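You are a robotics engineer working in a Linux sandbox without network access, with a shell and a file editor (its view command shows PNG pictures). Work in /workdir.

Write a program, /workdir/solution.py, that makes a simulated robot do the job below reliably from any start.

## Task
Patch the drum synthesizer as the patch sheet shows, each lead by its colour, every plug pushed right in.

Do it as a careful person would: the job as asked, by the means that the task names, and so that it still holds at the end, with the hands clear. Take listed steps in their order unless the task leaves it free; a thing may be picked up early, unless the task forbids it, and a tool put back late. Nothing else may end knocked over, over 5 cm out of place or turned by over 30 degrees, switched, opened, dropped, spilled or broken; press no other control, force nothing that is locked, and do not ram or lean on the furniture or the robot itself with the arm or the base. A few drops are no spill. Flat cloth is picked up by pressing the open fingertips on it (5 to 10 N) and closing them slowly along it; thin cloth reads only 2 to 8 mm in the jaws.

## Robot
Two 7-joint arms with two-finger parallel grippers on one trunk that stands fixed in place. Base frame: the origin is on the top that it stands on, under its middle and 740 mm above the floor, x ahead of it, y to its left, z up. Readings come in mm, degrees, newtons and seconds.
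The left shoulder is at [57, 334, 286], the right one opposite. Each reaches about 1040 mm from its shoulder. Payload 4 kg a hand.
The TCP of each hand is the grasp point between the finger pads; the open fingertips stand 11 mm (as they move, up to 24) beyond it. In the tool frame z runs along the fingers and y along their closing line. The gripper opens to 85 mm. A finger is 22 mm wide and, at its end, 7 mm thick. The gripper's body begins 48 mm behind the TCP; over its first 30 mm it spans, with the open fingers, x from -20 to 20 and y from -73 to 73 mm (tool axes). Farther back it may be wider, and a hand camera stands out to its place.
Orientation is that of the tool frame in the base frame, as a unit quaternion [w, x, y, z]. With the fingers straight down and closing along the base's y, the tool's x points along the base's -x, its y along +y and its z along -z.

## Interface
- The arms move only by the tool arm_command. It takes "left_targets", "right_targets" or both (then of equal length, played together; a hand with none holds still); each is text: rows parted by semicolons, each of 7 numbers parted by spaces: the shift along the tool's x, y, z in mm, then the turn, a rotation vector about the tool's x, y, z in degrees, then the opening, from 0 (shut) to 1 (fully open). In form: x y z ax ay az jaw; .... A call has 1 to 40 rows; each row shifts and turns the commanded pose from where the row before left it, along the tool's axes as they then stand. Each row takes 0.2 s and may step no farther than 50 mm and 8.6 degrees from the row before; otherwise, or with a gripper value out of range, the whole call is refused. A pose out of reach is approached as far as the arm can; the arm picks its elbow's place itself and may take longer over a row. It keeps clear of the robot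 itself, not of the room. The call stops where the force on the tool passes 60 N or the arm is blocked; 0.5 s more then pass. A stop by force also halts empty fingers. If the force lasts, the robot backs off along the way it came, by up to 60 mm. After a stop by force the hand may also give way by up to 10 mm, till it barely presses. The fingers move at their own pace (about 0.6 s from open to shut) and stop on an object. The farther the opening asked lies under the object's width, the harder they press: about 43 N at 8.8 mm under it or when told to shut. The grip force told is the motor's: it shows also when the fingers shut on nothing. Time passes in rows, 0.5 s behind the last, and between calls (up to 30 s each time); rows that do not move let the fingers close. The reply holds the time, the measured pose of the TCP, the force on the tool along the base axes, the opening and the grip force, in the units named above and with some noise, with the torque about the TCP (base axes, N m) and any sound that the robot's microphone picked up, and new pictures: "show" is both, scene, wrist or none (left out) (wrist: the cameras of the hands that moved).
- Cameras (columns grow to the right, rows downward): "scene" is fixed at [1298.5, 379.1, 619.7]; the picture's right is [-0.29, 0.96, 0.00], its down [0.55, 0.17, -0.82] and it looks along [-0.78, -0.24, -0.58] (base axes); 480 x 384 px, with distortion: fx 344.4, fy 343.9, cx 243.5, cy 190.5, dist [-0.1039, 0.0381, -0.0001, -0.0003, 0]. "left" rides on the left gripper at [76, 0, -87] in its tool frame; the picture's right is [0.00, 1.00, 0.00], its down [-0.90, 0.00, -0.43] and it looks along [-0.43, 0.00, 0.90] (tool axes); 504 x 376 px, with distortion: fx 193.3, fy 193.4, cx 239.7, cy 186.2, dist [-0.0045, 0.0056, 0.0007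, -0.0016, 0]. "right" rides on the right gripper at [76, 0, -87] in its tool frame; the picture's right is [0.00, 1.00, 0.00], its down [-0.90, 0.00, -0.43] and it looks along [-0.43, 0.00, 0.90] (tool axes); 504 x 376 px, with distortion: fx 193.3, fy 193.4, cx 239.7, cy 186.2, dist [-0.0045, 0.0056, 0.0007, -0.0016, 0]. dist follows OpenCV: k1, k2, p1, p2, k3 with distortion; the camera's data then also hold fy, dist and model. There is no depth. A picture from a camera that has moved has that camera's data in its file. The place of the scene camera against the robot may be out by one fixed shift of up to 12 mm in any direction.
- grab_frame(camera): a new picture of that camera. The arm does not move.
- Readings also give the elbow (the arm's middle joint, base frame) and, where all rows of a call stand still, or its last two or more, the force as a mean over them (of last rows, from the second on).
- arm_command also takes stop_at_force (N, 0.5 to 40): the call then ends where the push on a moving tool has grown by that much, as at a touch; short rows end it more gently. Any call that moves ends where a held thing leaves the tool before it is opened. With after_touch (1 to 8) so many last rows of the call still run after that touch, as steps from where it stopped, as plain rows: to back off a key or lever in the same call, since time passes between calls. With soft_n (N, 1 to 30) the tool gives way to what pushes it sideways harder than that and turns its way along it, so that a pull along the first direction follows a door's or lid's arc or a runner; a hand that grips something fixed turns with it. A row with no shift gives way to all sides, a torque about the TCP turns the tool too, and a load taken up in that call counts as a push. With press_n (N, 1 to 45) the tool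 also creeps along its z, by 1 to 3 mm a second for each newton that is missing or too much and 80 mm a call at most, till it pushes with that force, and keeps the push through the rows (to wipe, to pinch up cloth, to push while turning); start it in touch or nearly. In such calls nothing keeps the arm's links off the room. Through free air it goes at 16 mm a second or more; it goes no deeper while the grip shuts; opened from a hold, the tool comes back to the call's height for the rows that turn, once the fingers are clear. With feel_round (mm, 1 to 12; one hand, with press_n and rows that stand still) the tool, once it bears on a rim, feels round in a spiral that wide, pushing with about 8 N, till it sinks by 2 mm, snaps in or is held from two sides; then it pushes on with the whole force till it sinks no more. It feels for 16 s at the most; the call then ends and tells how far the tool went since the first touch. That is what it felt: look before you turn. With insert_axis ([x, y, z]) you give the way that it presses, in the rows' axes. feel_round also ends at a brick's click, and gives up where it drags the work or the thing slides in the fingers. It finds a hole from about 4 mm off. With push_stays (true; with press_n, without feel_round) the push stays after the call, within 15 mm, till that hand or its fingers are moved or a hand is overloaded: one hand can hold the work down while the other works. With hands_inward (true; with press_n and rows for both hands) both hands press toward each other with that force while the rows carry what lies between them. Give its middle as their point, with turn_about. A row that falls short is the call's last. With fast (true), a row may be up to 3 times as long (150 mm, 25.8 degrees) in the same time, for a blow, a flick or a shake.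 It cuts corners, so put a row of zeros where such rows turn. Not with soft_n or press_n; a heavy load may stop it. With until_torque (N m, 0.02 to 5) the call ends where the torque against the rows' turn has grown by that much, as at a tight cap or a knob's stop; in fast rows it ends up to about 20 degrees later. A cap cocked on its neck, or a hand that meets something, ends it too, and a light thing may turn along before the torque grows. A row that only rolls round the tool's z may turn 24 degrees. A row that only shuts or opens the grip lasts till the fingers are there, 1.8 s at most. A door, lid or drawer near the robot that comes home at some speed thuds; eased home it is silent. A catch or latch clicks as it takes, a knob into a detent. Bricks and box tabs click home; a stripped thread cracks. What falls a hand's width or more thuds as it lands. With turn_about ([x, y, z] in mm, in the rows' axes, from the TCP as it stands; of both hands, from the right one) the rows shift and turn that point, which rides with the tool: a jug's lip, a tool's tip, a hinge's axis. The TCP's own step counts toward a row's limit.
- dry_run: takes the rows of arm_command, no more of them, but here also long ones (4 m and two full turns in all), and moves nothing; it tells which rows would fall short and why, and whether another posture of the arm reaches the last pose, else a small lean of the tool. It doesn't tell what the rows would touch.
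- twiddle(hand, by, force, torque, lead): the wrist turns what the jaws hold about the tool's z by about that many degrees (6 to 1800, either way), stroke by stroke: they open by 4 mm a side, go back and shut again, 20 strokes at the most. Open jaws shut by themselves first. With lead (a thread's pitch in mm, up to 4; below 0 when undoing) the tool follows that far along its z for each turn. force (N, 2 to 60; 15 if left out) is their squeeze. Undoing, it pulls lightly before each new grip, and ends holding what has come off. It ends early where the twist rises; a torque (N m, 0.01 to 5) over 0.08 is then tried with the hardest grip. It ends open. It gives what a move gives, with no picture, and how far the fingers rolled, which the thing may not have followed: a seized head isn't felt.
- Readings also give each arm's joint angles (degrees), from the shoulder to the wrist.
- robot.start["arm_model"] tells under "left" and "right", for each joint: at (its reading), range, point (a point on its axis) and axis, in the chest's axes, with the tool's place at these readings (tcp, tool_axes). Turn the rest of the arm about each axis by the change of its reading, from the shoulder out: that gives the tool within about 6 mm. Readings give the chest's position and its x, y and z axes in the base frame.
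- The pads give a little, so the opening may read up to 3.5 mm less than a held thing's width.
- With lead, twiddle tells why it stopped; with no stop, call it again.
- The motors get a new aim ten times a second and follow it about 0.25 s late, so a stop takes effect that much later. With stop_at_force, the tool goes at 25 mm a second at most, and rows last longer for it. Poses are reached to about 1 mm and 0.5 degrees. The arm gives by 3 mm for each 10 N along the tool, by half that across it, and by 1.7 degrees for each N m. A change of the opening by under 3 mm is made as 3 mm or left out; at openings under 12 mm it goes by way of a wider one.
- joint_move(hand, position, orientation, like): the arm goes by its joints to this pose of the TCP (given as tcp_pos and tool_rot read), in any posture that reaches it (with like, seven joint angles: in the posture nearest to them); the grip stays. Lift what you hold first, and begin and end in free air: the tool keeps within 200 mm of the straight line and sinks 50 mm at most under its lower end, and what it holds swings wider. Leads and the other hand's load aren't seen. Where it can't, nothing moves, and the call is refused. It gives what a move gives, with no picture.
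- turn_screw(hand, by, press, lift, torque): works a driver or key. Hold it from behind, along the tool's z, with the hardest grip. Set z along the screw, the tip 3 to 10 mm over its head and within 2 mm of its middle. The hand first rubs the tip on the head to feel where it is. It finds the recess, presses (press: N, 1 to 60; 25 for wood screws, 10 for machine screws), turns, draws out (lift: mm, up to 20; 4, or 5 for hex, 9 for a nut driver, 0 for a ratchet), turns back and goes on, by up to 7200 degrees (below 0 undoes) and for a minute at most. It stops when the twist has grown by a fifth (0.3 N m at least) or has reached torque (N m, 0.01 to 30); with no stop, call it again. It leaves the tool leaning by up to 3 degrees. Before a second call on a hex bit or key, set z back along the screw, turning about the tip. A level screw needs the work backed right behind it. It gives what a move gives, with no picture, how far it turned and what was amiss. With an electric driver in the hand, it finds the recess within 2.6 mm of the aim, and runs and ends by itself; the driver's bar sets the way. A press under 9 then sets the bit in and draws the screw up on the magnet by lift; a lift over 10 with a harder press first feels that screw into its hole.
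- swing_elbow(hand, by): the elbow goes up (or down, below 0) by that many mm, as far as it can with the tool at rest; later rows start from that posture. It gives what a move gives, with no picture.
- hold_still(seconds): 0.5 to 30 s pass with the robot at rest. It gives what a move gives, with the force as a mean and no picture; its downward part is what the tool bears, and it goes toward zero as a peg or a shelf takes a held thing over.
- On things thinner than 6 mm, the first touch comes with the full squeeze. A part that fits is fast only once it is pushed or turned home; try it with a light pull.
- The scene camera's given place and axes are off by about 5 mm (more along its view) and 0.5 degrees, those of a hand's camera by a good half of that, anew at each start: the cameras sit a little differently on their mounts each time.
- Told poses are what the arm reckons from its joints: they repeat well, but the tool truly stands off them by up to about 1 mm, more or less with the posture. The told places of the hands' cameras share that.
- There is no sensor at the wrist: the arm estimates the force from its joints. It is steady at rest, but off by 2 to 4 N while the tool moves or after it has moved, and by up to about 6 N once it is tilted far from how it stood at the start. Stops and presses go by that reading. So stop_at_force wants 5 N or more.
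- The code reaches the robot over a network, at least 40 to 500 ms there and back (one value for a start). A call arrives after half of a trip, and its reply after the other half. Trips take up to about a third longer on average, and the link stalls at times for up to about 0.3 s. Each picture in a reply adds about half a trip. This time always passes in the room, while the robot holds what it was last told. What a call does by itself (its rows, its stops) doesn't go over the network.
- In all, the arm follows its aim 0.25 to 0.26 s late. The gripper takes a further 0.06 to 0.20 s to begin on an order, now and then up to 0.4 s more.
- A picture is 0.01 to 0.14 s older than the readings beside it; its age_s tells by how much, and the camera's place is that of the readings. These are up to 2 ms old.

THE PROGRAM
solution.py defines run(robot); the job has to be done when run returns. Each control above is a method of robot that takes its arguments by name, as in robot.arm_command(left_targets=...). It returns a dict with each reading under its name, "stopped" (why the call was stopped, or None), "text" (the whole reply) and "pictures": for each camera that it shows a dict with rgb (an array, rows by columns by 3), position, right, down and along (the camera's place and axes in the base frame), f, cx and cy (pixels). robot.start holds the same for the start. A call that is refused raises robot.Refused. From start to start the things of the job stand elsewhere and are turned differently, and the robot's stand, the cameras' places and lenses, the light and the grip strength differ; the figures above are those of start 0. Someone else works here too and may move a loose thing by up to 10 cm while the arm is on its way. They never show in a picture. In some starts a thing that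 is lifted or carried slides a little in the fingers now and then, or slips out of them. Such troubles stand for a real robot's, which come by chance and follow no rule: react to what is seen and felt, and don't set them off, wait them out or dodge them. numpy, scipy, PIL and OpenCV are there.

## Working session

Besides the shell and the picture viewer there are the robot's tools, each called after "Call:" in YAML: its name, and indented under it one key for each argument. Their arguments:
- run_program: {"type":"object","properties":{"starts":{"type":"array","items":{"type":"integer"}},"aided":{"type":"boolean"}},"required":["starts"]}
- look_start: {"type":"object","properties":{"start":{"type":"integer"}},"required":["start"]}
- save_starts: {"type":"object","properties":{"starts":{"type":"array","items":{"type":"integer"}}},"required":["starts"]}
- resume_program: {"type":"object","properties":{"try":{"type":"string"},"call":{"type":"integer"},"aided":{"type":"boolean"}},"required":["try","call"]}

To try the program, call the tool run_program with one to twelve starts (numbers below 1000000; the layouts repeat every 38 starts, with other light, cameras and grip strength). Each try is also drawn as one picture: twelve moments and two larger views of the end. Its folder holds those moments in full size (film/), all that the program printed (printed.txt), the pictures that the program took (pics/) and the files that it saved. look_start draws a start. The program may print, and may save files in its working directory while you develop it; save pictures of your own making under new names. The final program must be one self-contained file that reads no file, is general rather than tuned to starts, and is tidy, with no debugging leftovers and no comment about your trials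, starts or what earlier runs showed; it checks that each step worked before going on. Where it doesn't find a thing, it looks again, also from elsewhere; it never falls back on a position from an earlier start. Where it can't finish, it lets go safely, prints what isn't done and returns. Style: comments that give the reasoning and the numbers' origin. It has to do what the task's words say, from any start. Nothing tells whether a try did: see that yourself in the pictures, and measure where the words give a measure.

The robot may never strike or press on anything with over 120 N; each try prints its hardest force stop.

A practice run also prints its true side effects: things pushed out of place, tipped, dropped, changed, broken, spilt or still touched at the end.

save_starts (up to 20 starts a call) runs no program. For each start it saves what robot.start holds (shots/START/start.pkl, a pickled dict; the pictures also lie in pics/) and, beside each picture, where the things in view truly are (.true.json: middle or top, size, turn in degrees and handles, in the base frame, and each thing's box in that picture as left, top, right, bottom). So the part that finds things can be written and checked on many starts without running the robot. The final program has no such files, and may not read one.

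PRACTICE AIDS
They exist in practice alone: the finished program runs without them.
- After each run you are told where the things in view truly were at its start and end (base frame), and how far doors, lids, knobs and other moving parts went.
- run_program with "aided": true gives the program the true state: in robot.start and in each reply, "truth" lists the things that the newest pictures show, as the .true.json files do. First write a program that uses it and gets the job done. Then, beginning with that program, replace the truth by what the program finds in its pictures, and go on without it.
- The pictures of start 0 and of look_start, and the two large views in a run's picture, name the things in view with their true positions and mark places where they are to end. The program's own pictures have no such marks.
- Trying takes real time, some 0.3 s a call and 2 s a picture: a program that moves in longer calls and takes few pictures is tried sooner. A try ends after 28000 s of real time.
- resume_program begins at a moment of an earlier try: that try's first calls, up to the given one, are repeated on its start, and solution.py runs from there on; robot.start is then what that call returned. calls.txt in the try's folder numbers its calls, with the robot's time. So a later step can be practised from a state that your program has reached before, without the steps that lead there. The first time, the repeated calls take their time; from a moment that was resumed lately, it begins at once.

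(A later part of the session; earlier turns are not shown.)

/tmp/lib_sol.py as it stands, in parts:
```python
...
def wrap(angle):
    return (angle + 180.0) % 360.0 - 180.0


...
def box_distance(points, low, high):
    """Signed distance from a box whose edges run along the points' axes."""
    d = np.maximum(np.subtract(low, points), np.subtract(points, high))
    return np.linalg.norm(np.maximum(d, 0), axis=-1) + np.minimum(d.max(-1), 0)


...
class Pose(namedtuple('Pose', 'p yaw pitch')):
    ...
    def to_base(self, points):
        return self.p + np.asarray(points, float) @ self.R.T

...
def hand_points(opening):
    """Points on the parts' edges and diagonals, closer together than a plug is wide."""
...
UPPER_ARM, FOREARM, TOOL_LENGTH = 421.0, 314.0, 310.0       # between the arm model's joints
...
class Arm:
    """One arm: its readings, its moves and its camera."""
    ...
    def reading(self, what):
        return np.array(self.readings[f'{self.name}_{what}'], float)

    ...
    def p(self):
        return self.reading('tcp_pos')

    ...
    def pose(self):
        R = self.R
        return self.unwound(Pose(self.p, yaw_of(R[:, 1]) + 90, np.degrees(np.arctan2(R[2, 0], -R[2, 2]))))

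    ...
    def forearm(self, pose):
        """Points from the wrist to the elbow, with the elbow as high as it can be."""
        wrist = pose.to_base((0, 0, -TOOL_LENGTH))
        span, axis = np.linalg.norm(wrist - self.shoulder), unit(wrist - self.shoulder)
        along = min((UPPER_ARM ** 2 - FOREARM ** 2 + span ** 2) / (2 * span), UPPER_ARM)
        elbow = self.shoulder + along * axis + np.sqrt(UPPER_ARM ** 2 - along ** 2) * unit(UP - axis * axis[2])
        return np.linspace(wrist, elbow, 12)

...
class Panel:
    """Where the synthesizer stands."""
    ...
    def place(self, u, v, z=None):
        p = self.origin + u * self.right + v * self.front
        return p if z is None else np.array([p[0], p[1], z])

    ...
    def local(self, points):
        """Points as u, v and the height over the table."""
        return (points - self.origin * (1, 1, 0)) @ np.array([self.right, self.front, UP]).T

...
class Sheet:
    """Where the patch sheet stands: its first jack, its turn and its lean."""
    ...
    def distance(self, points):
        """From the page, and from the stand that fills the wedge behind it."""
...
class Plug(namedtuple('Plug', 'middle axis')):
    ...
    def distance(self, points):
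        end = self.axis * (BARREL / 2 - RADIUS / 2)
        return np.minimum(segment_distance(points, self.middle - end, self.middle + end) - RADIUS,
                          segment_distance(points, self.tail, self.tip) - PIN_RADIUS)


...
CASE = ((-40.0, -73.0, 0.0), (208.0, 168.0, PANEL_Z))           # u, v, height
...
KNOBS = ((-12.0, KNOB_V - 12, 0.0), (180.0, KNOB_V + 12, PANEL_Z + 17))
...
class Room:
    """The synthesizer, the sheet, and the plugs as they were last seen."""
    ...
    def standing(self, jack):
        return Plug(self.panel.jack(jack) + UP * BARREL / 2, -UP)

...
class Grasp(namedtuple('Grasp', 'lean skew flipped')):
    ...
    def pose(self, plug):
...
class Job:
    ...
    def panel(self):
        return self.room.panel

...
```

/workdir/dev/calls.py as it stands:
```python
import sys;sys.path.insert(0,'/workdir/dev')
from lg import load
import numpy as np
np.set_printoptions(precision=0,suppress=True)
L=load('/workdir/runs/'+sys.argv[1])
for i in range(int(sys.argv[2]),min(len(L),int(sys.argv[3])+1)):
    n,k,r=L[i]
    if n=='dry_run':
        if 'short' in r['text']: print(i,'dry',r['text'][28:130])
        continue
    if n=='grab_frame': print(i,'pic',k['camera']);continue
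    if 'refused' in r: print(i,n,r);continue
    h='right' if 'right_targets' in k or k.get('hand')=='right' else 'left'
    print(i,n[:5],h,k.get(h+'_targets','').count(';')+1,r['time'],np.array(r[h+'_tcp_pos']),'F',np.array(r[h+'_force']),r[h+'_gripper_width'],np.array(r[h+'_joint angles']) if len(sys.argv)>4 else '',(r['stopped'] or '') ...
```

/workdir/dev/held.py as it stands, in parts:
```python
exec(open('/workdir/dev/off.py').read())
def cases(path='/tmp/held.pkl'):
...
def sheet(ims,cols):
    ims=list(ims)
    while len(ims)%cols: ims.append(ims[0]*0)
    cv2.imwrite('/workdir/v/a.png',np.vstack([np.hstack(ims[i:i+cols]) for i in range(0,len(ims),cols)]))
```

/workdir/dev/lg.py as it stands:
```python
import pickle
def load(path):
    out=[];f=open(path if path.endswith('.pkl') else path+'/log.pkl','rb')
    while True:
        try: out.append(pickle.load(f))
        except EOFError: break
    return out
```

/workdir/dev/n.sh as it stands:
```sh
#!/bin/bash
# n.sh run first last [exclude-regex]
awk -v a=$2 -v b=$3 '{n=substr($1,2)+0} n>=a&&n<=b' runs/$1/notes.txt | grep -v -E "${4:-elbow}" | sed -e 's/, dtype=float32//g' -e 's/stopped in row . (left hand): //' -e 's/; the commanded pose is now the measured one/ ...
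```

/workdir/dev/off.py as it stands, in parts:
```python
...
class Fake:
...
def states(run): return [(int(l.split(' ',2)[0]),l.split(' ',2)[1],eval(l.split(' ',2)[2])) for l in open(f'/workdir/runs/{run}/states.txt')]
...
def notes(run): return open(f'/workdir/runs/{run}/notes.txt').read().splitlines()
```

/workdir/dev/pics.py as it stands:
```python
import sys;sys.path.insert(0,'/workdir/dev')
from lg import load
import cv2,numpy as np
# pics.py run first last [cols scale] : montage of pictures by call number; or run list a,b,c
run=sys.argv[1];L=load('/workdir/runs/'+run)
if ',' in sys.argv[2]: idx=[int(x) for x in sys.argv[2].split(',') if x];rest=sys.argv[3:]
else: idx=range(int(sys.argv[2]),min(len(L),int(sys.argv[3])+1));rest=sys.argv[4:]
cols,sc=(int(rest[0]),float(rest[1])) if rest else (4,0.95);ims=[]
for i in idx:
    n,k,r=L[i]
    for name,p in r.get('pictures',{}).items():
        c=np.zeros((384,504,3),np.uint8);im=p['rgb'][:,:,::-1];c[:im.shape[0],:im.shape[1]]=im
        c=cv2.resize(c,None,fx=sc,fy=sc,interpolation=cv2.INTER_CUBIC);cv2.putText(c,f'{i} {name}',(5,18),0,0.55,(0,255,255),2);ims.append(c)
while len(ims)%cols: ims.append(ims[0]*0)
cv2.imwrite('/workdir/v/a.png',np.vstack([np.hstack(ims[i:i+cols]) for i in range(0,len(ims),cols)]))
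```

```bash
cd /workdir && dev/n.sh 018_start0 270 276 elbow; dev/n.sh 018_start0 478 505 elbow; dev/n.sh 018_start0 570 576; python dev/calls.py 018_start0 478 486; python dev/pics.py 018_start0 272,470,473,480,500,571 3 1.0
```

```text
#272 494s take yellow [-135.8 69.5 25. ] [-34.9 -90.5 -24.3] [-0. -0.8 -0.2] [2.7] Grasp(lean=63, skew=0, flipped=False)
#274 498s stop F [461.2 -9.6 50.2] -111.01 47.87 [-1.1 0.7 1.9] to [460.5 -9.3 43.7]
#275 499s stop F [461.5 -10.1 49.4] -110.81 47.80 [-1.7 0.4 1. ] to [460.5 -9.3 43.7]
#275 499s TROUBLE yellow the hand did not get down
#480 859s take red [ 284.9 -125.4 7.2] [31.4 94.9 -1.6] [ 0. 0. -0.] [2.4] Grasp(lean=48, skew=0, flipped=False)
#482 863s stop F [595.3 400.4 43. ] 71.45 46.86 [-0.8 0.4 0.4] to [594.8 400.9 25.7]
#483 864s stop F [594.9 400.8 42.9] 71.63 46.78 [-1.4 0.2 0. ] to [594.8 400.9 25.7]
#483 864s TROUBLE red the hand did not get down
#486 874s === step red
#493 883s seen red [(([ 285., -125., 8.]), 112, -4, ([2.2, 2.1]))]
#500 898s take red [ 284.6 -125.6 7.8] [30.7 95. 6.2] [-0.4 -0.2 -0. ] [2.3] Grasp(lean=44, skew=0, flipped=False)
#502 902s stop F [594.7 400.1 43.1] 71.97 46.65 [-0.9 1.1 1.3] to [594.3 400. 25.7]
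#503 903s stop F [594.5 400.3 44.3] 71.96 47.37 [-0.8 1.6 2.9] to [594.3 400. 25.7]
#503 903s TROUBLE red the hand did not get down
#571 1040s take white [374.3 79. 7.4] [79.9 60.1 -3. ] [-0.2 0.7 -0. ] [2.8] Grasp(lean=63, skew=0, flipped=False)
#573 1045s TROUBLE white the hand did not get down
#576 1058s === step white
478 arm_c left 3 852.6 [593. 401. 230.] F [-0.  0. -1.] 50.0   
479 arm_c left 16 859.1 [594. 400.  86.] F [ 0. -0.  1.] 50.0   
480 pic left
481 arm_c left 7 861.5 [595. 401.  50.] F [-0.  2. -0.] 25.9   
482 arm_c left 6 862.9 [595. 400.  43.] F [-1.  0.  0.] 25.9  stopped in row 4 (left hand): the force on the tool changed by as much as was asked; the c 
483 arm_c left 5 864.0 [595. 401.  43.] F [-1.  0.  0.] 25.9  stopped in row 3 (left hand): the force on the tool changed by as much as was asked; the c 
485 arm_c left 25 872.8 [594. 399. 241.] F [-0.  0. -2.] 25.9   
486 arm_c left 3 873.9 [594. 400. 326.] F [-1.  0. -0.] 25.9   
```

View /workdir/v/a.png

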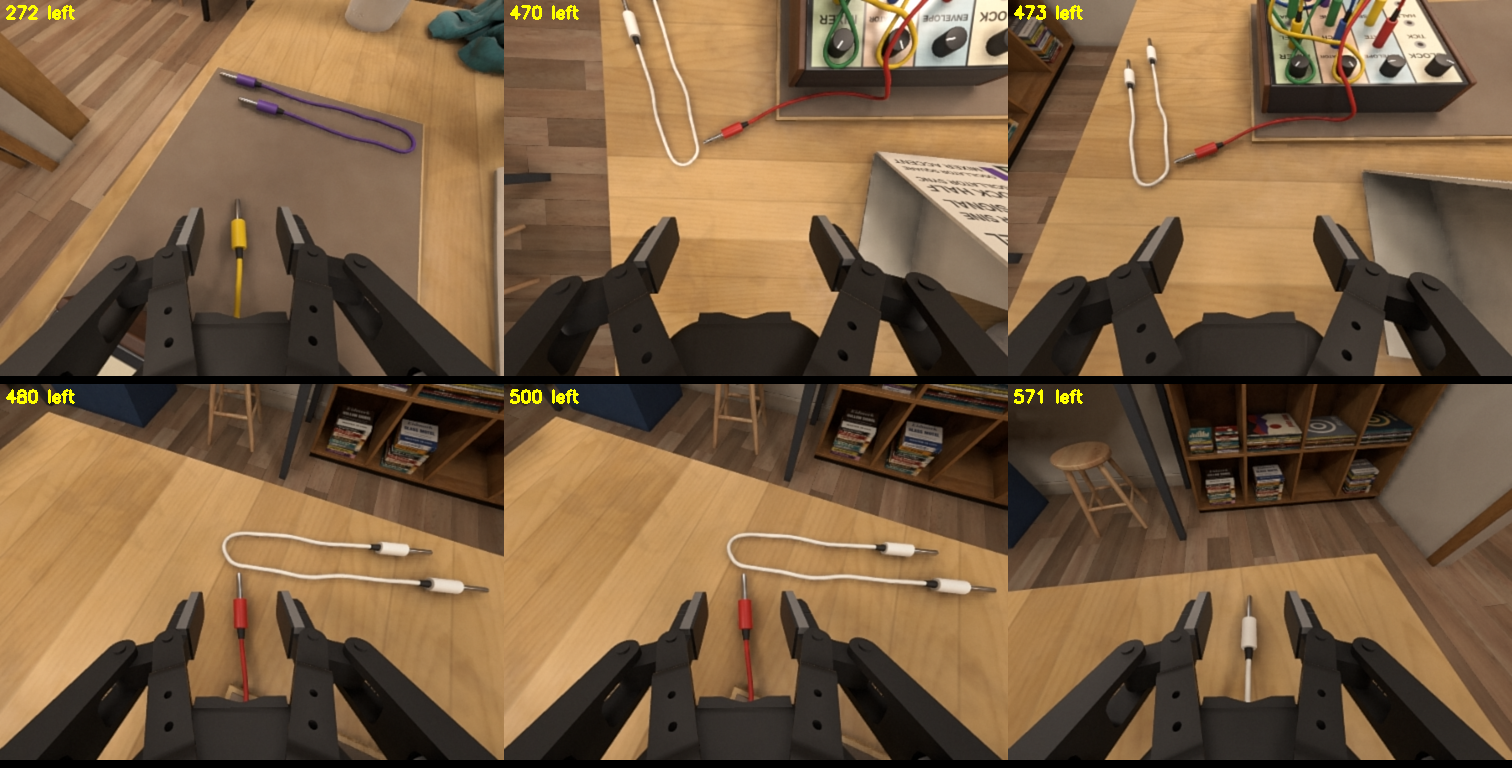

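View /workdir/runs/018_start0/film/08_863s.png

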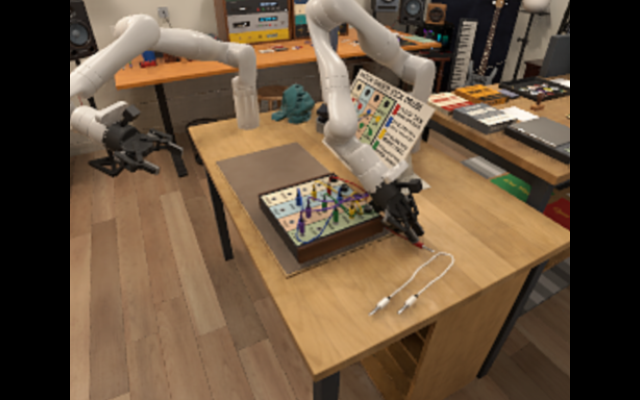

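```bash
cd /workdir && cat > dev/near.py <<'E'
exec(open('/workdir/dev/off.py').read())
run=sys.argv[1];L=load('/workdir/runs/'+run);S=states(run)
for c in map(int,sys.argv[2:]):
    d=[s for s in S if s[0]<=c][-1][2]
    room=Room(Panel(*d['panel']));room.board=Panel(*d['board']);room.sheet=Sheet(*d['sheet']);room.seated=d['seated']
    rd=dict(L[0][2])
    for n,k,r in L[1:c+1]:
        if n not in('dry_run',) and 'refused' not in r: rd.update(r)
    hand=Arm(Fake(L[0][2]),d['arms'][0][0],rd);pose=hand.pose
    pts=pose.to_base(hand_points(round(hand.width)));loc=room.panel.local(pts);tool=hand_points(round(hand.width))
    def rep(name,dist): i=dist.argmin();print('  ',name,'%.0f'%dist[i],'tool',tool[i],'panel',loc[i])
    print(c,pose,hand.reading('joint angles'))
    rep('case',box_distance(loc,*CASE));rep('knobs',box_distance(loc,*KNOBS));rep('sheet',room.sheet.distance(pts))
    for j in room.seated:
        dd=room.standing(j).distance(pts)
        if dd.min()<40: rep(str(j),dd)
    wrist=pose.to_base((0,0,-TOOL_LENGTH));el=hand.reading('elbow')
    print('   forearm-sheet',room.sheet.distance(np.linspace(wrist,el,20)).min().round(),'upper-sheet',room.sheet.distance(np.linspace(hand.shoulder,el,20)).min().round(),'elbow',el,'best',hand.forearm(pose)[-1],'wrist',room.panel.local(wrist))
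E
python dev/near.py 018_start0 274 482 502 573; python dev/calls.py 018_start0 571 574 j; tail -n +1 runs/018_start0/calls.txt | sed -n 480,484p | cut -c1-300
```

```text
274 Pose(p=array([461.2,  -9.6,  50.2]), yaw=np.float64(-111.00595653348412), pitch=np.float64(47.873923797766594)) [  2.3  56.7 -19.4  95.5 -46.4  46.  134.8]
   case 22 tool [-22.4 -23.3 -63.5] panel [-55.6  63.   76.2]
   knobs 46 tool [ -34.   32. -105.] panel [-40.6  -2.7  95.4]
   sheet 177 tool [-11.   64.8 -69.5] panel [-91.6 -17.5  88.7]
   forearm-sheet 240.0 upper-sheet 101.0 elbow [410.  321.1 519.1] best [389.4 246.  528.6] wrist [ 91.2 -21.6 258.1]
482 Pose(p=array([595.3, 400.4,  43. ]), yaw=np.float64(71.45295060635377), pitch=np.float64(46.85524026659745)) [-143.5  -59.5 -144.    97.6   33.3   31.1 -117.4]
   case 17 tool [-22.4  23.3 -63.5] panel [222.8 -70.7  70.1]
   knobs 17 tool [ -34.   32. -105.] panel [191.6 -46.9  90. ]
   sheet 110 tool [-11.  -64.8 -69.5] panel [ 189.3 -152.3   82.5]
   forearm-sheet 246.0 upper-sheet 81.0 elbow [342.9 100.1 495.9] best [382.5 230.8 532. ] wrist [ 63.4 -23.7 255. ]
502 Pose(p=array([594.7, 400.1,  43.1]), yaw=np.float64(71.97044804762636), pitch=np.float64(46.651634477586455)) [-145.3  -58.4 -147.2   97.5   37.4   32.8 -120.9]
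   case 17 tool [-22.4  23.3 -63.5] panel [222.7 -70.6  70.5]
   knobs 17 tool [ -40.    0. -105.] panel [174.5 -73.8  86.1]
   sheet 109 tool [-11.  -64.8 -69.5] panel [ 188.5 -151.9   82.8]
   forearm-sheet 247.0 upper-sheet 83.0 elbow [347.2 111.  503. ] best [382.5 230.9 532.1] wrist [ 64.3 -22.4 255.9]
573 Pose(p=array([802.1, 327.5,  37.4]), yaw=np.float64(36.32871618831178), pitch=np.float64(61.962856515255744)) [-136.2  -81.  -122.7   81.6   42.6    5.  -120.3]
   case 31 tool [ -45.    0. -200.] panel [163.   46.8  91.7]
   knobs 58 tool [ -31.8  -31.8 -200. ] panel [175.   16.6 103.3]
   sheet 207 tool [ -33.1  -33.1 -284. ] panel [101.8   1.6 141.7]
   (2, 0) 31 tool [ -32.7  -32.7 -256. ] panel [126.2   6.6 128.9]
   (2, 1) 17 tool [ -46.2    0.  -256. ] panel [113.9  37.6 117. ]
   (3, 0) 15 tool [ -31.8  -31.8 -200. ] panel [175.   16.6 103.3]
   (2, 2) 33 tool [ -32.2   32.2 -228. ] panel [138.7  75.  116.1]
   forearm-sheet 255.0 upper-sheet 40.0 elbow [349.8  31.  346.9] best [425.5 215.6 450.9] wrist [ 88.4  32.8 183.1]
571 pic left
572 arm_c left 7 1043.0 [797. 323.  46.] F [-1.  1.  1.] 25.9 [-136.  -78. -125.   82.   44.    7. -119.]  
573 arm_c left 7 1045.0 [802. 328.  37.] F [-2. -1.  1.] 25.9 [-136.  -81. -123.   82.   43.    5. -120.]  ['heard: snap']
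480 859.2 s grab_frame
481 861.5 s arm_command
482 862.9 s arm_command
483 864.0 s arm_command
484 864.0 s dry_run
```

```bash
cd /workdir && for s in 4 10 31; do echo == $s; dev/n.sh 018_start$s 0 2000 'elbow|follow|held|stop|touch|grip|carry|step|entry|press' 150 | cut -c1-150 | head -70; done
```

```text
== 4
#16 36s panel 0.62 [486.7 114.3 61. ] 44.41 {'left': ([ 3.6, 1.1, 2.5, -0. , 0.1, -0.1]), 'right': ([-2.1, -1. , -1.6, 0.2, 0.2, -0.2])} 0.16
#25 54s stock {'red': [[292.0, -111.0], [355.0, -136.0]], 'white': [[411.0, -65.0], [395.0, -8.0]], 'yellow': [[-275.0, 145.0], [-237.0, 99.0]], 'blue
#31 63s seen blue [(([-87., 99., 18.]), 2, 1, ([2.2, 2.3])), (([-124., 144., 19.]), 2, 3, ([2.1, 2.2]))]
#36 68s take blue [-86.5 98.6 18.3] [ 71.9 -69.5 -2.5] [ 0.1 0. -0. ] [2.3] Grasp(lean=53, skew=10, flipped=False)
#68 116s seen blue [(([-109., 145., 32.]), -43, 25, ([2.2, 1.6]))]
#74 126s take blue [-109. 145.6 31.5] [ -7.4 -90. -42.9] [ 0.6 -0.4 -0.2] [2.1] Grasp(lean=63, skew=0, flipped=False)
#98 174s TROUBLE blue the plug is not in its jack
#124 209s seen blue [(([ 73., -23., 70.]), -121, -7, ([ 1.3, -1.8]))]
#130 216s TROUBLE blue no loose blue plug is in sight
#138 226s seen green [(([-199., 145., 18.]), 1, 0, ([1.8, 1.6])), (([-161., 99., 18.]), 0, -1, ([1.7, 1.7]))]
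#143 231s take green [-161.8 98.5 18.1] [ 71.8 -69.6 1. ] [-0.3 -0.3 -0. ] [1.8] Grasp(lean=53, skew=0, flipped=False)
#176 282s seen green [(([-94., 70., 35.]), -61, 31, ([1.6, 1.4]))]
#181 287s take green [-93.8 70.5 35.2] [-25.4 -81.8 -51.6] [ 0.4 -0.2 -0.1] [1.7] Grasp(lean=63, skew=0, flipped=False)
#215 359s seen yellow [(([-275., 145., 18.]), 1, 0, ([2.9, 3.1])), (([-237., 99., 18.]), 2, 0, ([3. , 2.8]))]
#221 368s take yellow [-236.3 98.7 18.1] [ 71.9 -69.5 0.4] [ 0.4 0.2 -0. ] [3.] Grasp(lean=53, skew=0, flipped=False)
#245 411s TROUBLE yellow the plug is not in its jack
#254 429s seen yellow [(([-138., 65., 23.]), -63, 11, ([2.8, 2.9]))]
#261 441s take yellow [-138.6 66.2 22.8] [-32.9 -92.4 -19.3] [ 0.7 -0.9 -0.1] [2.7] Grasp(lean=63, skew=0, flipped=False)
#264 447s TROUBLE yellow the hand did not get down
#273 462s seen purple [(([-349., 145., 18.]), 1, 0, ([1.9, 1.5])), (([-311., 99., 18.]), 2, 0, ([2. , 1.5]))]
#278 467s take purple [-310.8 98.9 18. ] [ 71.7 -69.7 -0.3] [ 0.2 0.1 -0. ] [1.8] Grasp(lean=48, skew=0, flipped=False)
#311 530s seen purple [(([-142., 52., 26.]), -80, 16, ([1.7, 1.1]))]
#311 530s TROUBLE purple no purple plug can be taken
#320 539s seen purple [(([-142., 52., 26.]), -78, 14, ([1.8, 1. ]))]
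#320 539s TROUBLE purple no purple plug can be taken
#329 550s seen red [(([ 291., -111., 7.]), -29, 0, ([2.5, 2.9])), (([ 353., -135., 8.]), -25, -2, ([2.5, 2.3]))]
#334 556s take red [ 292.2 -110.5 7. ] [ 28.5 -95.9 0. ] [ 1.5 0.1 -0. ] [2.6] Grasp(lean=63, skew=0, flipped=False)
#367 619s seen red [(([ 344., -112., 10.]), 94, -6, ([2.5, 2. ]))]
#373 634s take red [ 342.5 -113. 9.8] [69.3 71.3 10.7] [-1.5 -0. -0.1] [2.5] Grasp(lean=58, skew=0, flipped=False)
#392 665s TROUBLE red there is no way to the jack
#413 665s lay [340. 150. 7.] 62.16
#415 684s recover something holds the hand back
#447 716s seen red [(([244., 144., 11.]), 3, 11, ([2. , 0.6]))]
#457 716s TROUBLE red no red plug can be taken
#495 739s seen white [(([394., -9., 8.]), 29, 3, ([2.6])), (([412., -66., 8.]), 28, 3, ([1.7]))]
#503 760s take white [393.5 -9.4 7.7] [ 93.7 -34.7 -4.8] [-0.6 -0.4 0. ] [2.6] Grasp(lean=63, skew=0, flipped=False)
#539 832s seen white [(([367., 33., 8.]), 118, 4, ([2.9, 2.8]))]
#547 856s take white [366.1 32.3 8. ] [32.4 94.4 -6.8] [-1.2 -0.1 0. ] [2.5] Grasp(lean=63, skew=0, flipped=False)
#571 925s TROUBLE white the plug is not in its jack
#581 948s seen white [(([ 90., -39., 73.]), -58, 12, ([1.7, 0.1]))]
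#581 948s TROUBLE white no white plug can be taken
#614 1020s TROUBLE blue no loose blue plug is in sight
#645 1091s seen blue [(([ 74., -28., 70.]), 41, -9, ([ 1.5, -1.3]))]
#652 1102s TROUBLE blue no loose blue plug is in sight
#683 1172s seen purple [(([138., 21., 102.]), -130, 11, ([1.9, 0.8]))]
#713 1192s take purple [137.6 20.5 101.9] [-98.1 3.6 -19.1] [-0.6 0.2 -0.1] [0.8] Grasp(lean=20, skew=0, flipped=False)
#713 1192s TROUBLE purple the plug is no longer where it was
#723 1216s seen white [(([-236., -145., 11.]), 100, 12, ([1.1, 0.6]))]
#740 1256s seen white [(([ 55., -28., 70.]), -37, 6, ([1.4, 0.7]))]
#740 1256s TROUBLE white no white plug can be taken
#750 1276s seen white [(([-256., -142., 10.]), 86, 6, ([1.4, 0.5]))]
#750 1276s TROUBLE white no white plug can be taken
#775 1335s seen purple [(([120., 12., 85.]), -130, 5, ([ 2.2, -0.9]))]
#799 1348s take purple [138.7 22.2 86.5] [-99.5 3.6 -9. ] [20.3 5.6 1.9] [1.4] Grasp(lean=44, skew=20, flipped=False)
#799 1348s TROUBLE purple the plug is no longer where it was
#811 1352s hooked [593.7 198.9 179.8] [-1.3 0.1 -1.1]
#823 1385s seen red [(([244., 143., 11.]), 1, 11, ([2.4, 2.1]))]
#831 1399s take red [244.5 143.5 10.6] [ 68.5 -70.6 -18.2] [ 0.5 0.3 -0. ] [2.7] Grasp(lean=63, skew=-28, flipped=False)
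#868 1498s seen yellow [(([-137., 63., 24.]), -60, 14, ([2.7, 2.9]))]
#875 1511s take yellow [-137.4 64.5 23.7] [-26.4 -93.4 -24. ] [ 0.9 -1. -0.2] [2.7] Grasp(lean=63, skew=0, flipped=False)
#878 1516s TROUBLE yellow the hand did not get down
#890 1543s seen yellow [(([-137., 64., 25.]), -55, 14, ([2.7, 2.8]))]
#897 1555s take yellow [-137. 64.9 24.5] [-26.9 -93. -24.9] [ 0.4 -0.5 -0.1] [2.6] Grasp(lean=63, skew=0, flipped=False)
#900 1560s TROUBLE yellow the hand did not get down
7 seated 7 home
== 10
#16 35s panel 0.71 [507. 139.1 61. ] 44.13 {'left': ([-0.7, 1.6, 3. , -0.2, 0.3, 0.1]), 'right': ([ 0.5, 0.1, 1.1, -0.3, 0.1, 0.1])} 0.10
#25 52s stock {'red': [[267.0, -48.0]], 'white': [[374.0, 64.0], [389.0, 13.0]], 'yellow': [[-275.0, 146.0], [-237.0, 100.0]], 'blue': [[-86.0, 99.0],
#31 61s seen blue [(([-87., 99., 18.]), 0, 0, ([2.6, 2.7])), (([-125., 145., 19.]), 2, 3, ([2.4, 2.4]))]
#36 66s take blue [-86.8 99.6 18.1] [ 68.9 -72.5 0.1] [ 0.1 -0.3 -0. ] [2.4] Grasp(lean=58, skew=20, flipped=False)
#64 108s seen blue [(([-116., 152., 25.]), -43, 16, ([2.5, 2.2]))]
#69 112s take blue [-116.6 152.3 25.2] [ 0.9 -96.1 -27.7] [-0.1 -0.9 -0.3] [2.3] Grasp(lean=63, skew=0, flipped=False)
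#102 178s seen green [(([-199., 145., 18.]), 2, -1, ([2.1, 1.8])), (([-161., 99., 19.]), -1, -3, ([1.7, 1.7]))]
#109 188s take green [-161.5 99.1 18.7] [ 69.9 -71.3 5.5] [-0.2 0. -0. ] [1.8] Grasp(lean=53, skew=0, flipped=False)
#143 257s seen green [(([-97., 78., 35.]), -62, 28, ([1.7, 1.5]))]
#149 266s take green [-98.4 78.3 34.1] [-22.6 -85.6 -46.4] [-0.5 -0.9 -0.6] [1.7] Grasp(lean=63, skew=0, flipped=False)
#182 331s seen yellow [(([-274., 146., 18.]), 0, 0, ([2.6, 2.4])), (([-236., 100., 18.]), 0, -1, ([2.4, 2.3]))]
#188 340s take yellow [-237.1 99.5 18.4] [ 71.5 -69.8 1.9] [-0.8 -0.4 -0. ] [2.6] Grasp(lean=53, skew=0, flipped=False)
#224 404s seen yellow [(([-144., 75., 22.]), -63, 10, ([2.4, 2.3]))]
#231 417s take yellow [-145.9 75.3 21.2] [-32. -93.2 -17.3] [-1.2 -1.4 -0.3] [2.5] Grasp(lean=63, skew=0, flipped=False)
#234 422s TROUBLE yellow the hand did not get down
#246 442s seen yellow [(([-144., 74., 20.]), -62, 7, ([2.5, 2.3]))]
#252 452s take yellow [-145.3 74.5 19.5] [-30.3 -94.5 -12.3] [-0.9 -1.5 -0.2] [2.7] Grasp(lean=58, skew=0, flipped=False)
#255 457s TROUBLE yellow the hand did not get down
#264 473s seen purple [(([-350., 145., 18.]), 1, -1, ([1.9, 1.4])), (([-311., 99., 19.]), 0, -2, ([1.7, 1.6]))]
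#269 478s take purple [-312.2 99.6 18.6] [ 70.6 -70.8 3.5] [-0.3 -0.7 -0. ] [1.9] Grasp(lean=53, skew=0, flipped=False)
#302 542s seen purple [(([-149., 60., 24.]), -77, 14, ([1.8, 1.1]))]
#302 542s TROUBLE purple no purple plug can be taken
#311 551s seen purple [(([-149., 60., 25.]), -76, 14, ([1.9, 1.3]))]
#311 551s TROUBLE purple no purple plug can be taken
#320 561s seen red [(([267., -49., 7.]), -8, 0, ([1.8, 2.4])), (([327., -90., 7.]), 1, 0, ([1.3, 1.6]))]
#327 572s take red [267.2 -47.9 7.1] [ 56.5 -82.5 -0.5] [ 1.3 -0.7 -0. ] [2.1] Grasp(lean=63, skew=0, flipped=False)
#360 639s seen red [(([340., 24., 11.]), 57, 11, ([1.5, 1.9]))]
#366 651s take red [340.3 24.6 10.8] [ 95.9 21.3 -18.7] [ 0. -0.3 -0. ] [1.4] Grasp(lean=63, skew=0, flipped=False)
#366 651s TROUBLE red the plug is no longer where it was
#375 665s seen red [(([341., 25., 9.]), 60, 6, ([1.3, 2. ]))]
#381 679s take red [340.8 24.7 9.5] [ 96.5 23.8 -11.1] [-0.4 0.5 0. ] [1.2] Grasp(lean=63, skew=0, flipped=False)
#381 679s TROUBLE red the plug is no longer where it was
#390 694s seen white [(([322., -12., 10.]), 68, 6, ([3. , 3.1])), (([346., 53., 10.]), 64, 6, ([2.9, 2.9]))]
#397 711s take white [322.1 -13.4 10.1] [ 92. 37.5 -11.2] [-0.6 0.7 0. ] [2.9] Grasp(lean=53, skew=0, flipped=False)
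#400 716s TROUBLE white the hand did not get down
#409 733s seen white [(([323., -13., 11.]), 69, 5, ([3. , 3.1])), (([347., 53., 11.]), 63, 7, ([3., 3.]))]
#415 747s take white [322.3 -13.4 10.6] [92.5 36.9 -9.2] [-0.7 0.4 0. ] [2.9] Grasp(lean=53, skew=0, flipped=False)
#418 752s TROUBLE white the hand did not get down
#430 773s seen yellow [(([-142., 75., 19.]), -61, 3, ([2.3, 2.7]))]
#430 773s TROUBLE yellow no yellow plug can be taken
#443 790s seen yellow [(([-142., 75., 20.]), -63, 6, ([2.3, 2.7]))]
#443 790s TROUBLE yellow no yellow plug can be taken
#453 802s seen purple [(([-149., 61., 24.]), -77, 14, ([1.9, 1.2]))]
#453 802s TROUBLE purple no purple plug can be taken
#462 811s seen purple [(([-149., 61., 25.]), -77, 15, ([1.8, 1.2]))]
#462 811s TROUBLE purple no purple plug can be taken
#471 821s seen red [(([341., 25., 10.]), 60, 6, ([1.4, 2. ]))]
#471 821s TROUBLE red no red plug can be taken
#479 828s seen red [(([341., 25., 9.]), 60, 6, ([1.3, 2.1]))]
#479 828s TROUBLE red no red plug can be taken
#487 836s seen white [(([322., -13., 10.]), 69, 5, ([3. , 3.1])), (([347., 53., 10.]), 64, 6, ([2.9, 3. ]))]
#493 851s take white [322. -13.2 10.1] [92.4 37. -9.4] [-0.5 0.3 0. ] [2.9] Grasp(lean=53, skew=0, flipped=False)
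#496 856s TROUBLE white the hand did not get down
#505 872s seen white [(([322., -13., 10.]), 69, 6, ([3. , 3.1])), (([347., 53., 10.]), 63, 7, ([3., 3.]))]
#511 886s take white [322.2 -13.1 10.1] [92.5 36.7 -9.8] [-0.3 0.4 0. ] [2.9] Grasp(lean=53, skew=0, flipped=False)
#514 891s TROUBLE white the hand did not get down
7 seated 5 home
== 31
#16 39s panel 0.70 [521.3 145.7 61. ] 47.13 {'left': ([ 0.3, -0.1, 6.6, -0.2, -0.2, 0.3]), 'right': ([ 2.2, -0.3, 4.7, -0.1, 0.2, -0.1])} 0.14
#25 60s stock {'red': [[266.0, -117.0]], 'white': [[337.0, -36.0], [393.0, -56.0]], 'yellow': [[-276.0, 147.0], [-237.0, 101.0]], 'blue': [[-87.0, 101
#31 72s seen blue [(([-125., 146., 18.]), 1, 0, ([2.9, 2.5])), (([-87., 100., 18.]), 0, 0, ([2.7, 2.4]))]
#36 79s take blue [-87.5 100.7 18.1] [ 70.5 -71. -0.4] [-0.1 -0.9 -0. ] [2.7] Grasp(lean=63, skew=20, flipped=False)
#68 139s seen blue [(([-115., 153., 27.]), -46, 19, ([2.6, 2.3]))]
#73 145s take blue [-115. 152. 27.5] [ -4.3 -94.5 -32.3] [-0.7 0.5 0.2] [2.5] Grasp(lean=63, skew=0, flipped=False)
#104 220s seen green [(([-201., 145., 18.]), 2, 1, ([2.2, 1.7])), (([-162., 100., 18.]), -1, -2, ([1.9, 1.7]))]
#111 232s take green [-161.9 100.2 18.4] [ 74.8 -66.3 2.8] [0.8 0. 0. ] [2.2] Grasp(lean=53, skew=0, flipped=False)
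#143 313s seen green [(([-103., 81., 34.]), -63, 28, ([1.9, 2. ]))]
#150 328s take green [-102.7 81. 33.9] [-18.5 -86.1 -47.4] [0.5 0.5 0.3] [1.8] Grasp(lean=63, skew=0, flipped=False)
#174 389s TROUBLE green the plug is not in its jack
#182 409s seen yellow [(([-238., 100., 18.]), 2, 0, ([3. , 2.5])), (([-276., 146., 18.]), 2, 0, ([3. , 2.9]))]
#187 416s take yellow [-237.5 99.9 18. ] [ 75.1 -66.1 0.1] [ 0.3 0.4 -0. ] [2.9] Grasp(lean=58, skew=0, flipped=False)
#211 484s TROUBLE yellow the plug is not in its jack
#221 508s seen yellow [(([-141., 72., 24.]), -66, 9, ([3. , 2.8]))]
#227 521s take yellow [-141.5 72.4 24.1] [-30.7 -93.9 -15.8] [ 0.1 -0.8 -0.1] [2.4] Grasp(lean=63, skew=0, flipped=False)
#230 527s TROUBLE yellow the hand did not get down
#240 546s seen purple [(([-351., 145., 19.]), -2, 2, ([2.4, 2.3])), (([-313., 100., 18.]), 2, -1, ([2.3, 1.9]))]
#245 555s take purple [-312.4 100.4 18.2] [ 74.7 -66.5 1.3] [ 0.5 0. -0. ] [2.2] Grasp(lean=63, skew=0, flipped=False)
#279 633s seen purple [(([-121., 53., 32.]), -89, 24, ([2.2, 1.9]))]
#285 645s take purple [-120.6 52.3 31.9] [-62. -67.1 -40.6] [-0.4 0.5 0. ] [2.] Grasp(lean=63, skew=0, flipped=False)
#317 722s seen red [(([ 264., -117., 7.]), -8, -1, ([2.3, 2.6])), (([ 310., -156., 8.]), -8, -2, ([1.9, 1.9]))]
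#322 729s take red [ 265. -116.5 7.3] [ 63.3 -77.4 2.5] [ 0.8 0.2 -0. ] [2.4] Grasp(lean=63, skew=0, flipped=False)
#355 802s seen red [(([295., -92., 8.]), 98, -5, ([2.3, 2.3]))]
#360 813s take red [296.2 -91.9 8.2] [54.9 83.2 8.2] [0.9 0.8 0.1] [2.1] Grasp(lean=20, skew=0, flipped=False)
#365 824s lay [-175. -0. 18.] -90.00
#381 878s seen red [(([-165., -1., 19.]), -58, 3, ([2.5, 2.3]))]
#388 894s take red [-164.9 -1.9 19.3] [-18.9 -98. -5.4] [-0.5 0.4 0. ] [2.5] Grasp(lean=58, skew=0, flipped=False)
#391 901s TROUBLE red the hand did not get down
#401 922s seen red [(([-144., -15., 18.]), -68, -2, ([2.5, 2.2]))]
#408 941s take red [-144.2 -15.2 18.5] [-36.7 -93. 2.8] [-0.3 0.5 -0. ] [2.6] Grasp(lean=48, skew=0, flipped=False)
#411 948s TROUBLE red the hand did not get down
#421 967s seen white [(([393., -57., 8.]), -31, 2, ([3.2, 3.3])), (([337., -37., 7.]), -33, 0, ([3.2, 3.2]))]
#426 974s take white [336.6 -36.7 7.1] [ 24.9 -96.8 0.6] [-0.1 -0.4 0. ] [3.] Grasp(lean=63, skew=0, flipped=False)
#456 1038s comb -1 1.50 False [1.7 1.4 1.9]
#475 1077s seen white [(([365., 61., 8.]), 103, 2, ([3.3, 3. ]))]
#482 1097s take white [365.1 59.5 7.5] [53.5 84.4 -3.5] [-0.9 1.6 -0. ] [2.9] Grasp(lean=58, skew=0, flipped=False)
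#516 1190s TROUBLE white the plug is not in its jack
#525 1220s seen white [(([ 40., -74., 27.]), -89, -18, ([2.1, 0.2]))]
#525 1220s TROUBLE white no white plug can be taken
#558 1308s seen green [(([152., 37., 83.]), -113, 20, ([1.6, 0.2]))]
#588 1339s take green [153.9 34.4 82.8] [-91.9 -21. -33.5] [-0.6 3.1 0.3] [0.1] Grasp(lean=20, skew=0, flipped=False)
#588 1339s TROUBLE green the plug is no longer where it was
#597 1361s seen red [(([-145., -15., 19.]), -68, -3, ([2.5, 2. ]))]
#605 1382s take red [-144.3 -15.3 18.7] [-36.6 -92.9 4.9] [ 0.1 0.8 -0.1] [2.6] Grasp(lean=48, skew=0, flipped=False)
#608 1388s TROUBLE red the hand did not get down
#618 1410s seen red [(([-145., -15., 19.]), -68, -2, ([2.3, 2.3]))]
#625 1429s take red [-144.4 -15.6 18.6] [-35.6 -93.3 4.3] [-0.2 0.4 -0. ] [2.5] Grasp(lean=48, skew=0, flipped=False)
#628 1436s TROUBLE red the hand did not get down
#638 1461s seen white [(([ 31., -57., 68.]), -106, -1, ([1.7, 1.4]))]
#638 1461s TROUBLE white no white plug can be taken
#649 1483s seen white [(([270., 27., 10.]), 31, -12, ([ 1.6, -2.2]))]
#658 1504s take white [270.3 27.3 9.9] [ 95.6 -20.4 21.3] [0.3 0.6 0. ] [-2.3] Grasp(lean=20, skew=0, flipped=True)
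#658 1504s TROUBLE white the plug is no longer where it was
#682 1572s seen green [(([180., 42., 83.]), 112, -7, ([1.6, 0.9]))]
#689 1597s take green [178.1 38.8 82.8] [40. 90.9 11.5] [-3.2 1. -0. ] [0.7] Grasp(lean=53, skew=0, flipped=False)
#689 1597s TROUBLE green the plug is no longer where it was
#700 1623s seen yellow [(([-137., 76., 25.]), -70, 14, ([2.8, 2.9]))]
#707 1638s take yellow [-137.3 75.9 25.2] [-33. -91.3 -24. ] [-0. 0.2 0. ] [2.7] Grasp(lean=63, skew=0, flipped=False)
#710 1645s TROUBLE yellow the hand did not get down
#722 1671s seen yellow [(([-138., 78., 25.]), -67, 16, ([2.7, 2.7]))]
#728 1683s take yellow [-137.7 78.4 25. ] [-35.1 -89.7 -27. ] [ 0.4 -0.6 -0.1] [2.6] Grasp(lean=63, skew=0, flipped=False)
#760 1759s seen yellow [(([-19., 68., 68.]), -128, 1, ([2.8, 3.2]))]
#791 1784s take yellow [-18.5 66.8 68.3] [-98.3 -18.4 -1.9] [-0.2 1.4 -0. ] [2.6] Grasp(lean=20, skew=0, flipped=False)
#796 1794s lay [-175. 60. 18.] -86.53
#807 1822s seen yellow [(([-149., 63., 23.]), -118, 13, ([2.8, 2.8]))]
#813 1834s take yellow [-149.6 63. 23.4] [-90. -37.4 -22.6] [-0.5 0.2 -0.1] [3.] Grasp(lean=63, skew=0, flipped=False)
#816 1841s TROUBLE yellow the hand did not get down
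8 seated 5 home
```

```bash
cd /workdir && cat > dev/down.py <<'E'
exec(open('/workdir/dev/off.py').read())
import re
for run in sys.argv[1:]:
    L=load('/workdir/runs/'+run);S=states(run);N=notes(run);RD=[];rd=dict(L[0][2])
    for n,k,r in L:
        if n not in('dry_run',) and 'refused' not in r: rd=dict(rd);rd.update(r)
        RD.append(rd)
    for i,l in enumerate(N):
        ok=' grip ' in l
        if not(ok or 'did not get down' in l): continue
        c=int(l.split()[0][1:]);d=[s for s in S if s[0]<=c][-1][2]
        room=Room(Panel(*d['panel']));room.board=Panel(*d['board']);room.sheet=Sheet(*d['sheet']);room.seated=d['seated']
        hand=Arm(Fake(L[0][2]),d['arms'][0][0],RD[c]);pose=hand.pose
        tool=hand_points(26);pts=pose.to_base(tool);loc=room.panel.local(pts)
        dc=box_distance(loc,*CASE);dk=box_distance(loc,*KNOBS);dp=min([room.standing(j).distance(pts).min() for j in room.seated]+[999])
        wrist=pose.to_base((0,0,-TOOL_LENGTH));el=hand.reading('elbow')
        short=0
        if not ok: short=pose.p[2]-float(N[i-1].split('to [')[-1].strip(']').split()[2]) if 'stop' in N[i-1] else -1
        if ok and min(dc.min(),dk.min(),dp)>45: continue
        tk=[x for x in N[:i] if ' take ' in x][-1]
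        print(run[9:],c,tk.split()[3],'ok ' if ok else 'BAD','short %.0f'%short,'pitch %.0f dir %.0f'%(pose.pitch,wrap(pose.yaw-room.panel.yaw+90)),room.panel.local(pose.p).round(),'case %.0f'%dc.min(),tool[dc.argmin()].round(),'knob %.0f plug %.0f'%(dk.min(),dp),'arm %.0f %.0f'%(room.sheet.distance(np.linspace(wrist,el,20)).min(),room.sheet.distance(np.linspace(hand.shoulder,el,20)).min()),'j6 %.0f'%hand.reading('joint angles')[5])
E
python dev/down.py 018_start0 018_start4 018_start10 018_start31 018_start19 018_start25
```

```text
0 39 blue ok  short 0 pitch 63 dir 21 [-93.  83.  32.] case 15 [ 11. -56. -49.] knob 55 plug 999 arm 96 73 j6 -68
0 76 blue ok  short 0 pitch 44 dir -45 [-106.  141.   48.] case 9 [-11. -51. -39.] knob 98 plug 66 arm 266 92 j6 -54
0 159 green ok  short 0 pitch 40 dir -59 [-103.   79.   52.] case 16 [-11. -49. -33.] knob 58 plug 69 arm 254 105 j6 36
0 275 yellow BAD short 6 pitch 48 dir -68 [-122.   65.   49.] case 21 [-22. -23. -64.] knob 47 plug 61 arm 240 101 j6 46
0 296 yellow ok  short 0 pitch 46 dir -68 [-121.   64.   46.] case 21 [-22. -23. -64.] knob 47 plug 62 arm 239 101 j6 44
0 372 purple ok  short 0 pitch 41 dir -85 [-118.   70.   51.] case 29 [-22. -23. -64.] knob 70 plug 70 arm 278 94 j6 59
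0 483 red BAD short 17 pitch 47 dir 115 [ 269. -118.   43.] case 18 [-22.  23. -64.] knob 17 plug 46 arm 246 81 j6 31
0 503 red BAD short 19 pitch 47 dir 115 [ 269. -118.   44.] case 17 [-22.  23. -64.] knob 17 plug 45 arm 247 83 j6 33
0 573 white BAD short -1 pitch 62 dir 79 [357.  83.  37.] case 31 [ -45.    0. -200.] knob 58 plug 15 arm 255 40 j6 5
0 595 white ok  short 0 pitch 55 dir 74 [344.  80.  25.] case 26 [ -34.   32. -105.] knob 49 plug 13 arm 246 51 j6 -2
0 715 red BAD short 19 pitch 48 dir 115 [ 269. -119.   44.] case 17 [-22.  23. -64.] knob 16 plug 46 arm 240 99 j6 69
0 733 red BAD short 12 pitch 44 dir 112 [ 270. -119.   38.] case 17 [-22.  23. -64.] knob 17 plug 51 arm 237 88 j6 31
4 39 blue ok  short 0 pitch 52 dir 12 [-90.  81.  36.] case 4 [-11. -58. -54.] knob 51 plug 999 arm 119 99 j6 -58
4 77 blue ok  short 0 pitch 38 dir -49 [-101.  140.   53.] case 14 [-11. -46. -28.] knob 107 plug 67 arm 293 106 j6 31
4 184 green ok  short 0 pitch 32 dir -61 [-86.  67.  58.] case 10 [-13. -40. -19.] knob 63 plug 68 arm 306 105 j6 -60
4 264 yellow BAD short 14 pitch 51 dir -64 [-125.   59.   55.] case 24 [-22. -23. -64.] knob 43 plug 82 arm 242 105 j6 48
4 376 red ok  short 0 pitch 64 dir 91 [ 322. -112.   25.] case 7 [ -34.   32. -105.] knob 18 plug 72 arm 143 87 j6 -81
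4 550 white ok  short 0 pitch 59 dir 116 [351.  42.  26.] case 30 [ -45.    0. -200.] knob 96 plug 28 arm 280 40 j6 64
4 834 red ok  short 0 pitch 52 dir -28 [252. 128.  28.] case 10 [ 13.  44. -23.] knob 90 plug 43 arm 197 88 j6 54
4 878 yellow BAD short 9 pitch 48 dir -60 [-125.   57.   51.] case 23 [-11. -58. -54.] knob 46 plug 27 arm 235 108 j6 42
4 900 yellow BAD short 6 pitch 47 dir -60 [-124.   58.   49.] case 22 [-11. -58. -54.] knob 47 plug 27 arm 239 108 j6 41
10 39 blue ok  short 0 pitch 58 dir 20 [-93.  83.  35.] case 13 [-11. -65. -70.] knob 54 plug 999 arm 94 86 j6 -69
10 72 blue ok  short 0 pitch 46 dir -43 [-107.  143.   47.] case 7 [-11. -51. -39.] knob 90 plug 65 arm 270 99 j6 -38
10 152 green ok  short 0 pitch 35 dir -59 [-90.  73.  56.] case 9 [-13. -44. -23.] knob 59 plug 66 arm 297 100 j6 -60
10 234 yellow BAD short 16 pitch 53 dir -63 [-131.   69.   55.] case 25 [-20. -40. -74.] knob 51 plug 58 arm 244 98 j6 54
10 255 yellow BAD short 13 pitch 51 dir -62 [-130.   66.   51.] case 24 [-20. -40. -74.] knob 51 plug 63 arm 243 100 j6 47
10 330 red ok  short 0 pitch 63 dir -10 [271. -66.  22.] case 27 [ 13.  44. -23.] knob 58 plug 117 arm 195 120 j6 59
10 400 white BAD short 10 pitch 46 dir 68 [308. -20.  39.] case 23 [ -40.    0. -105.] knob 27 plug 61 arm 200 85 j6 -18
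10 418 white BAD short 14 pitch 47 dir 68 [307. -19.  43.] case 24 [ -40.    0. -105.] knob 26 plug 59 arm 197 85 j6 -20
10 496 white BAD short 14 pitch 47 dir 68 [307. -19.  42.] case 23 [ -40.    0. -105.] knob 26 plug 59 arm 197 94 j6 -20
10 514 white BAD short 13 pitch 47 dir 67 [308. -19.  42.] case 23 [ -40.    0. -105.] knob 26 plug 60 arm 197 95 j6 -20
31 39 blue ok  short 0 pitch 63 dir 17 [-93.  82.  33.] case 10 [ -6. -65. -70.] knob 52 plug 999 arm 79 77 j6 -76
31 76 blue ok  short 0 pitch 44 dir -50 [-105.  144.   47.] case 8 [-11. -51. -39.] knob 101 plug 61 arm 255 100 j6 -55
31 153 green ok  short 0 pitch 35 dir -59 [-94.  76.  56.] case 13 [-13. -44. -23.] knob 64 plug 69 arm 241 117 j6 38
31 230 yellow BAD short 19 pitch 54 dir -65 [-126.   66.   61.] case 26 [-22. -23. -64.] knob 46 plug 77 arm 212 93 j6 -80
31 288 purple ok  short 0 pitch 39 dir -90 [-110.   52.   54.] case 30 [-21. -22. -58.] knob 55 plug 72 arm 294 92 j6 -81
31 363 red ok  short 0 pitch 25 dir 100 [286. -90.  28.] case 35 [-26.   6. -76.] knob 43 plug 110 arm 221 120 j6 33
31 391 red BAD short 6 pitch 54 dir -58 [-151.  -11.   42.] case 17 [ -34.  -32. -105.] knob 34 plug 91 arm 108 120 j6 39
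31 411 red BAD short 12 pitch 49 dir -69 [-126.  -22.   48.] case 22 [-19. -36. -69.] knob 17 plug 75 arm 157 120 j6 48
31 485 white ok  short 0 pitch 56 dir 101 [347.  63.  24.] case 29 [ -33.    3. -114.] knob 103 plug 13 arm 273 55 j6 43
31 608 red BAD short 15 pitch 51 dir -69 [-127.  -22.   51.] case 22 [-19. -36. -69.] knob 16 plug 74 arm 157 122 j6 46
31 628 red BAD short 14 pitch 50 dir -68 [-128.  -23.   50.] case 23 [-19. -36. -69.] knob 16 plug 76 arm 152 123 j6 44
31 710 yellow BAD short 7 pitch 48 dir -67 [-123.   70.   51.] case 23 [-22. -23. -64.] knob 51 plug 51 arm 221 110 j6 52
31 731 yellow ok  short 0 pitch 46 dir -68 [-124.   73.   47.] case 23 [-22. -23. -64.] knob 55 plug 54 arm 220 110 j6 49
31 794 yellow ok  short 0 pitch 18 dir -127 [-12.  72.  89.] case 2 [-11. -20.  24.] knob 77 plug 24 arm 268 99 j6 83
31 816 yellow BAD short 7 pitch 49 dir -114 [-136.   69.   49.] case 26 [-31.  21. -93.] knob 82 plug 60 arm 203 60 j6 95
19 40 blue ok  short 0 pitch 54 dir 21 [-93.  84.  35.] case 15 [ 11. -49. -33.] knob 56 plug 999 arm 101 89 j6 -40
19 76 blue ok  short 0 pitch 27 dir -64 [-79. 133.  61.] case 9 [-19. -26. -18.] knob 115 plug 999 arm 347 105 j6 22
19 250 yellow ok  short 0 pitch 16 dir 94 [-95.  58.  41.] case 36 [11. 20. 24.] knob 94 plug 97 arm 284 88 j6 55
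19 272 yellow ok  short 0 pitch 56 dir -103 [-156.   32.   35.] case 8 [ -34.   32. -105.] knob 68 plug 30 arm 312 94 j6 59
25 39 blue ok  short 0 pitch 58 dir 21 [-93.  83.  35.] case 16 [ 11. -51. -39.] knob 56 plug 999 arm 100 94 j6 -58
25 77 blue ok  short 0 pitch 45 dir -45 [-103.  146.   47.] case 6 [-11. -51. -39.] knob 97 plug 999 arm 270 108 j6 -39
25 152 green ok  short 0 pitch 31 dir -58 [-86.  65.  59.] case 10 [-13. -40. -19.] knob 63 plug 999 arm 273 121 j6 36
25 229 yellow ok  short 0 pitch 43 dir -63 [-115.   58.   48.] case 20 [-11. -56. -49.] knob 45 plug 999 arm 246 116 j6 41
25 330 purple ok  short 0 pitch 39 dir -71 [-104.   54.   53.] case 21 [-19. -24. -41.] knob 47 plug 61 arm 247 114 j6 42
25 367 red ok  short 0 pitch 62 dir -9 [257. -43.  23.] case 5 [ 11.  49. -33.] knob 35 plug 184 arm 153 137 j6 53
25 405 red ok  short 0 pitch 33 dir 75 [288. -23.  45.] case 33 [-22.  23. -64.] knob 38 plug 132 arm 244 120 j6 -23
25 462 red ok  short 0 pitch 14 dir 175 [ 6. -5. 92.] case 5 [-11. -20.  24.] knob 12 plug 13 arm 309 116 j6 -73
```

```bash
cd /workdir && cat > dev/down2.py <<'E'
exec(open('/workdir/dev/off.py').read())
im=np.full((800,1500,3),255,np.uint8)
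def P(z,x,k): return (int(500*k+480+z*2.2),int(250-x*3))
for k,yy in enumerate((0,20,35)):
    pts=hand_points(26);s=np.abs(np.abs(pts[:,1])-yy)<8
    for q in pts[s]: cv2.circle(im,P(q[2],q[0],k),1,(0,0,0),-1)
    for z in range(0,-201,-20): cv2.putText(im,str(z),P(z,-150,k),0,0.4,(0,0,0));cv2.line(im,P(z,-140,k),P(z,40,k),(220,220,220))
    for x in range(0,-121,-20): cv2.putText(im,str(x),P(-215,x,k),0,0.4,(0,0,0));cv2.line(im,P(-200,x,k),P(0,x,k),(220,220,220))
for run in sys.argv[1:]:
    L=load('/workdir/runs/'+run);S=states(run);N=notes(run);RD=[];rd=dict(L[0][2])
    for n,k,r in L:
        if n not in('dry_run',) and 'refused' not in r: rd=dict(rd);rd.update(r)
        RD.append(rd)
    for i,l in enumerate(N):
        ok=' grip ' in l
        if not(ok or 'did not get down' in l): continue
        c=int(l.split()[0][1:]);d=[s for s in S if s[0]<=c][-1][2]
        panel=Panel(*d['panel']);hand=Arm(Fake(L[0][2]),d['arms'][0][0],RD[c]);pose=hand.pose
        (u0,v0,_),(u1,v1,z)=CASE;C=[(u0,v0),(u1,v0),(u1,v1),(u0,v1),(u0,v0)]
        e=np.vstack([np.linspace(panel.place(*a,z),panel.place(*b,z),250) for a,b in zip(C,C[1:])]);t=(e-pose.p)@pose.R
        for k,yy in enumerate((0,20,35)):
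            for sg in (1,-1):
                s=t[np.abs(t[:,1]-sg*yy)<1]
                if len(s):
                    q=s[s[:,0].argmax()];cv2.circle(im,P(q[2],q[0],k),3,(0,160,0) if ok else (0,0,255),-1)
cv2.imwrite('/workdir/v/a.png',im)
E
python dev/down2.py 018_start0 018_start4 018_start10 018_start31 018_start25
```

```text
(no output)
```

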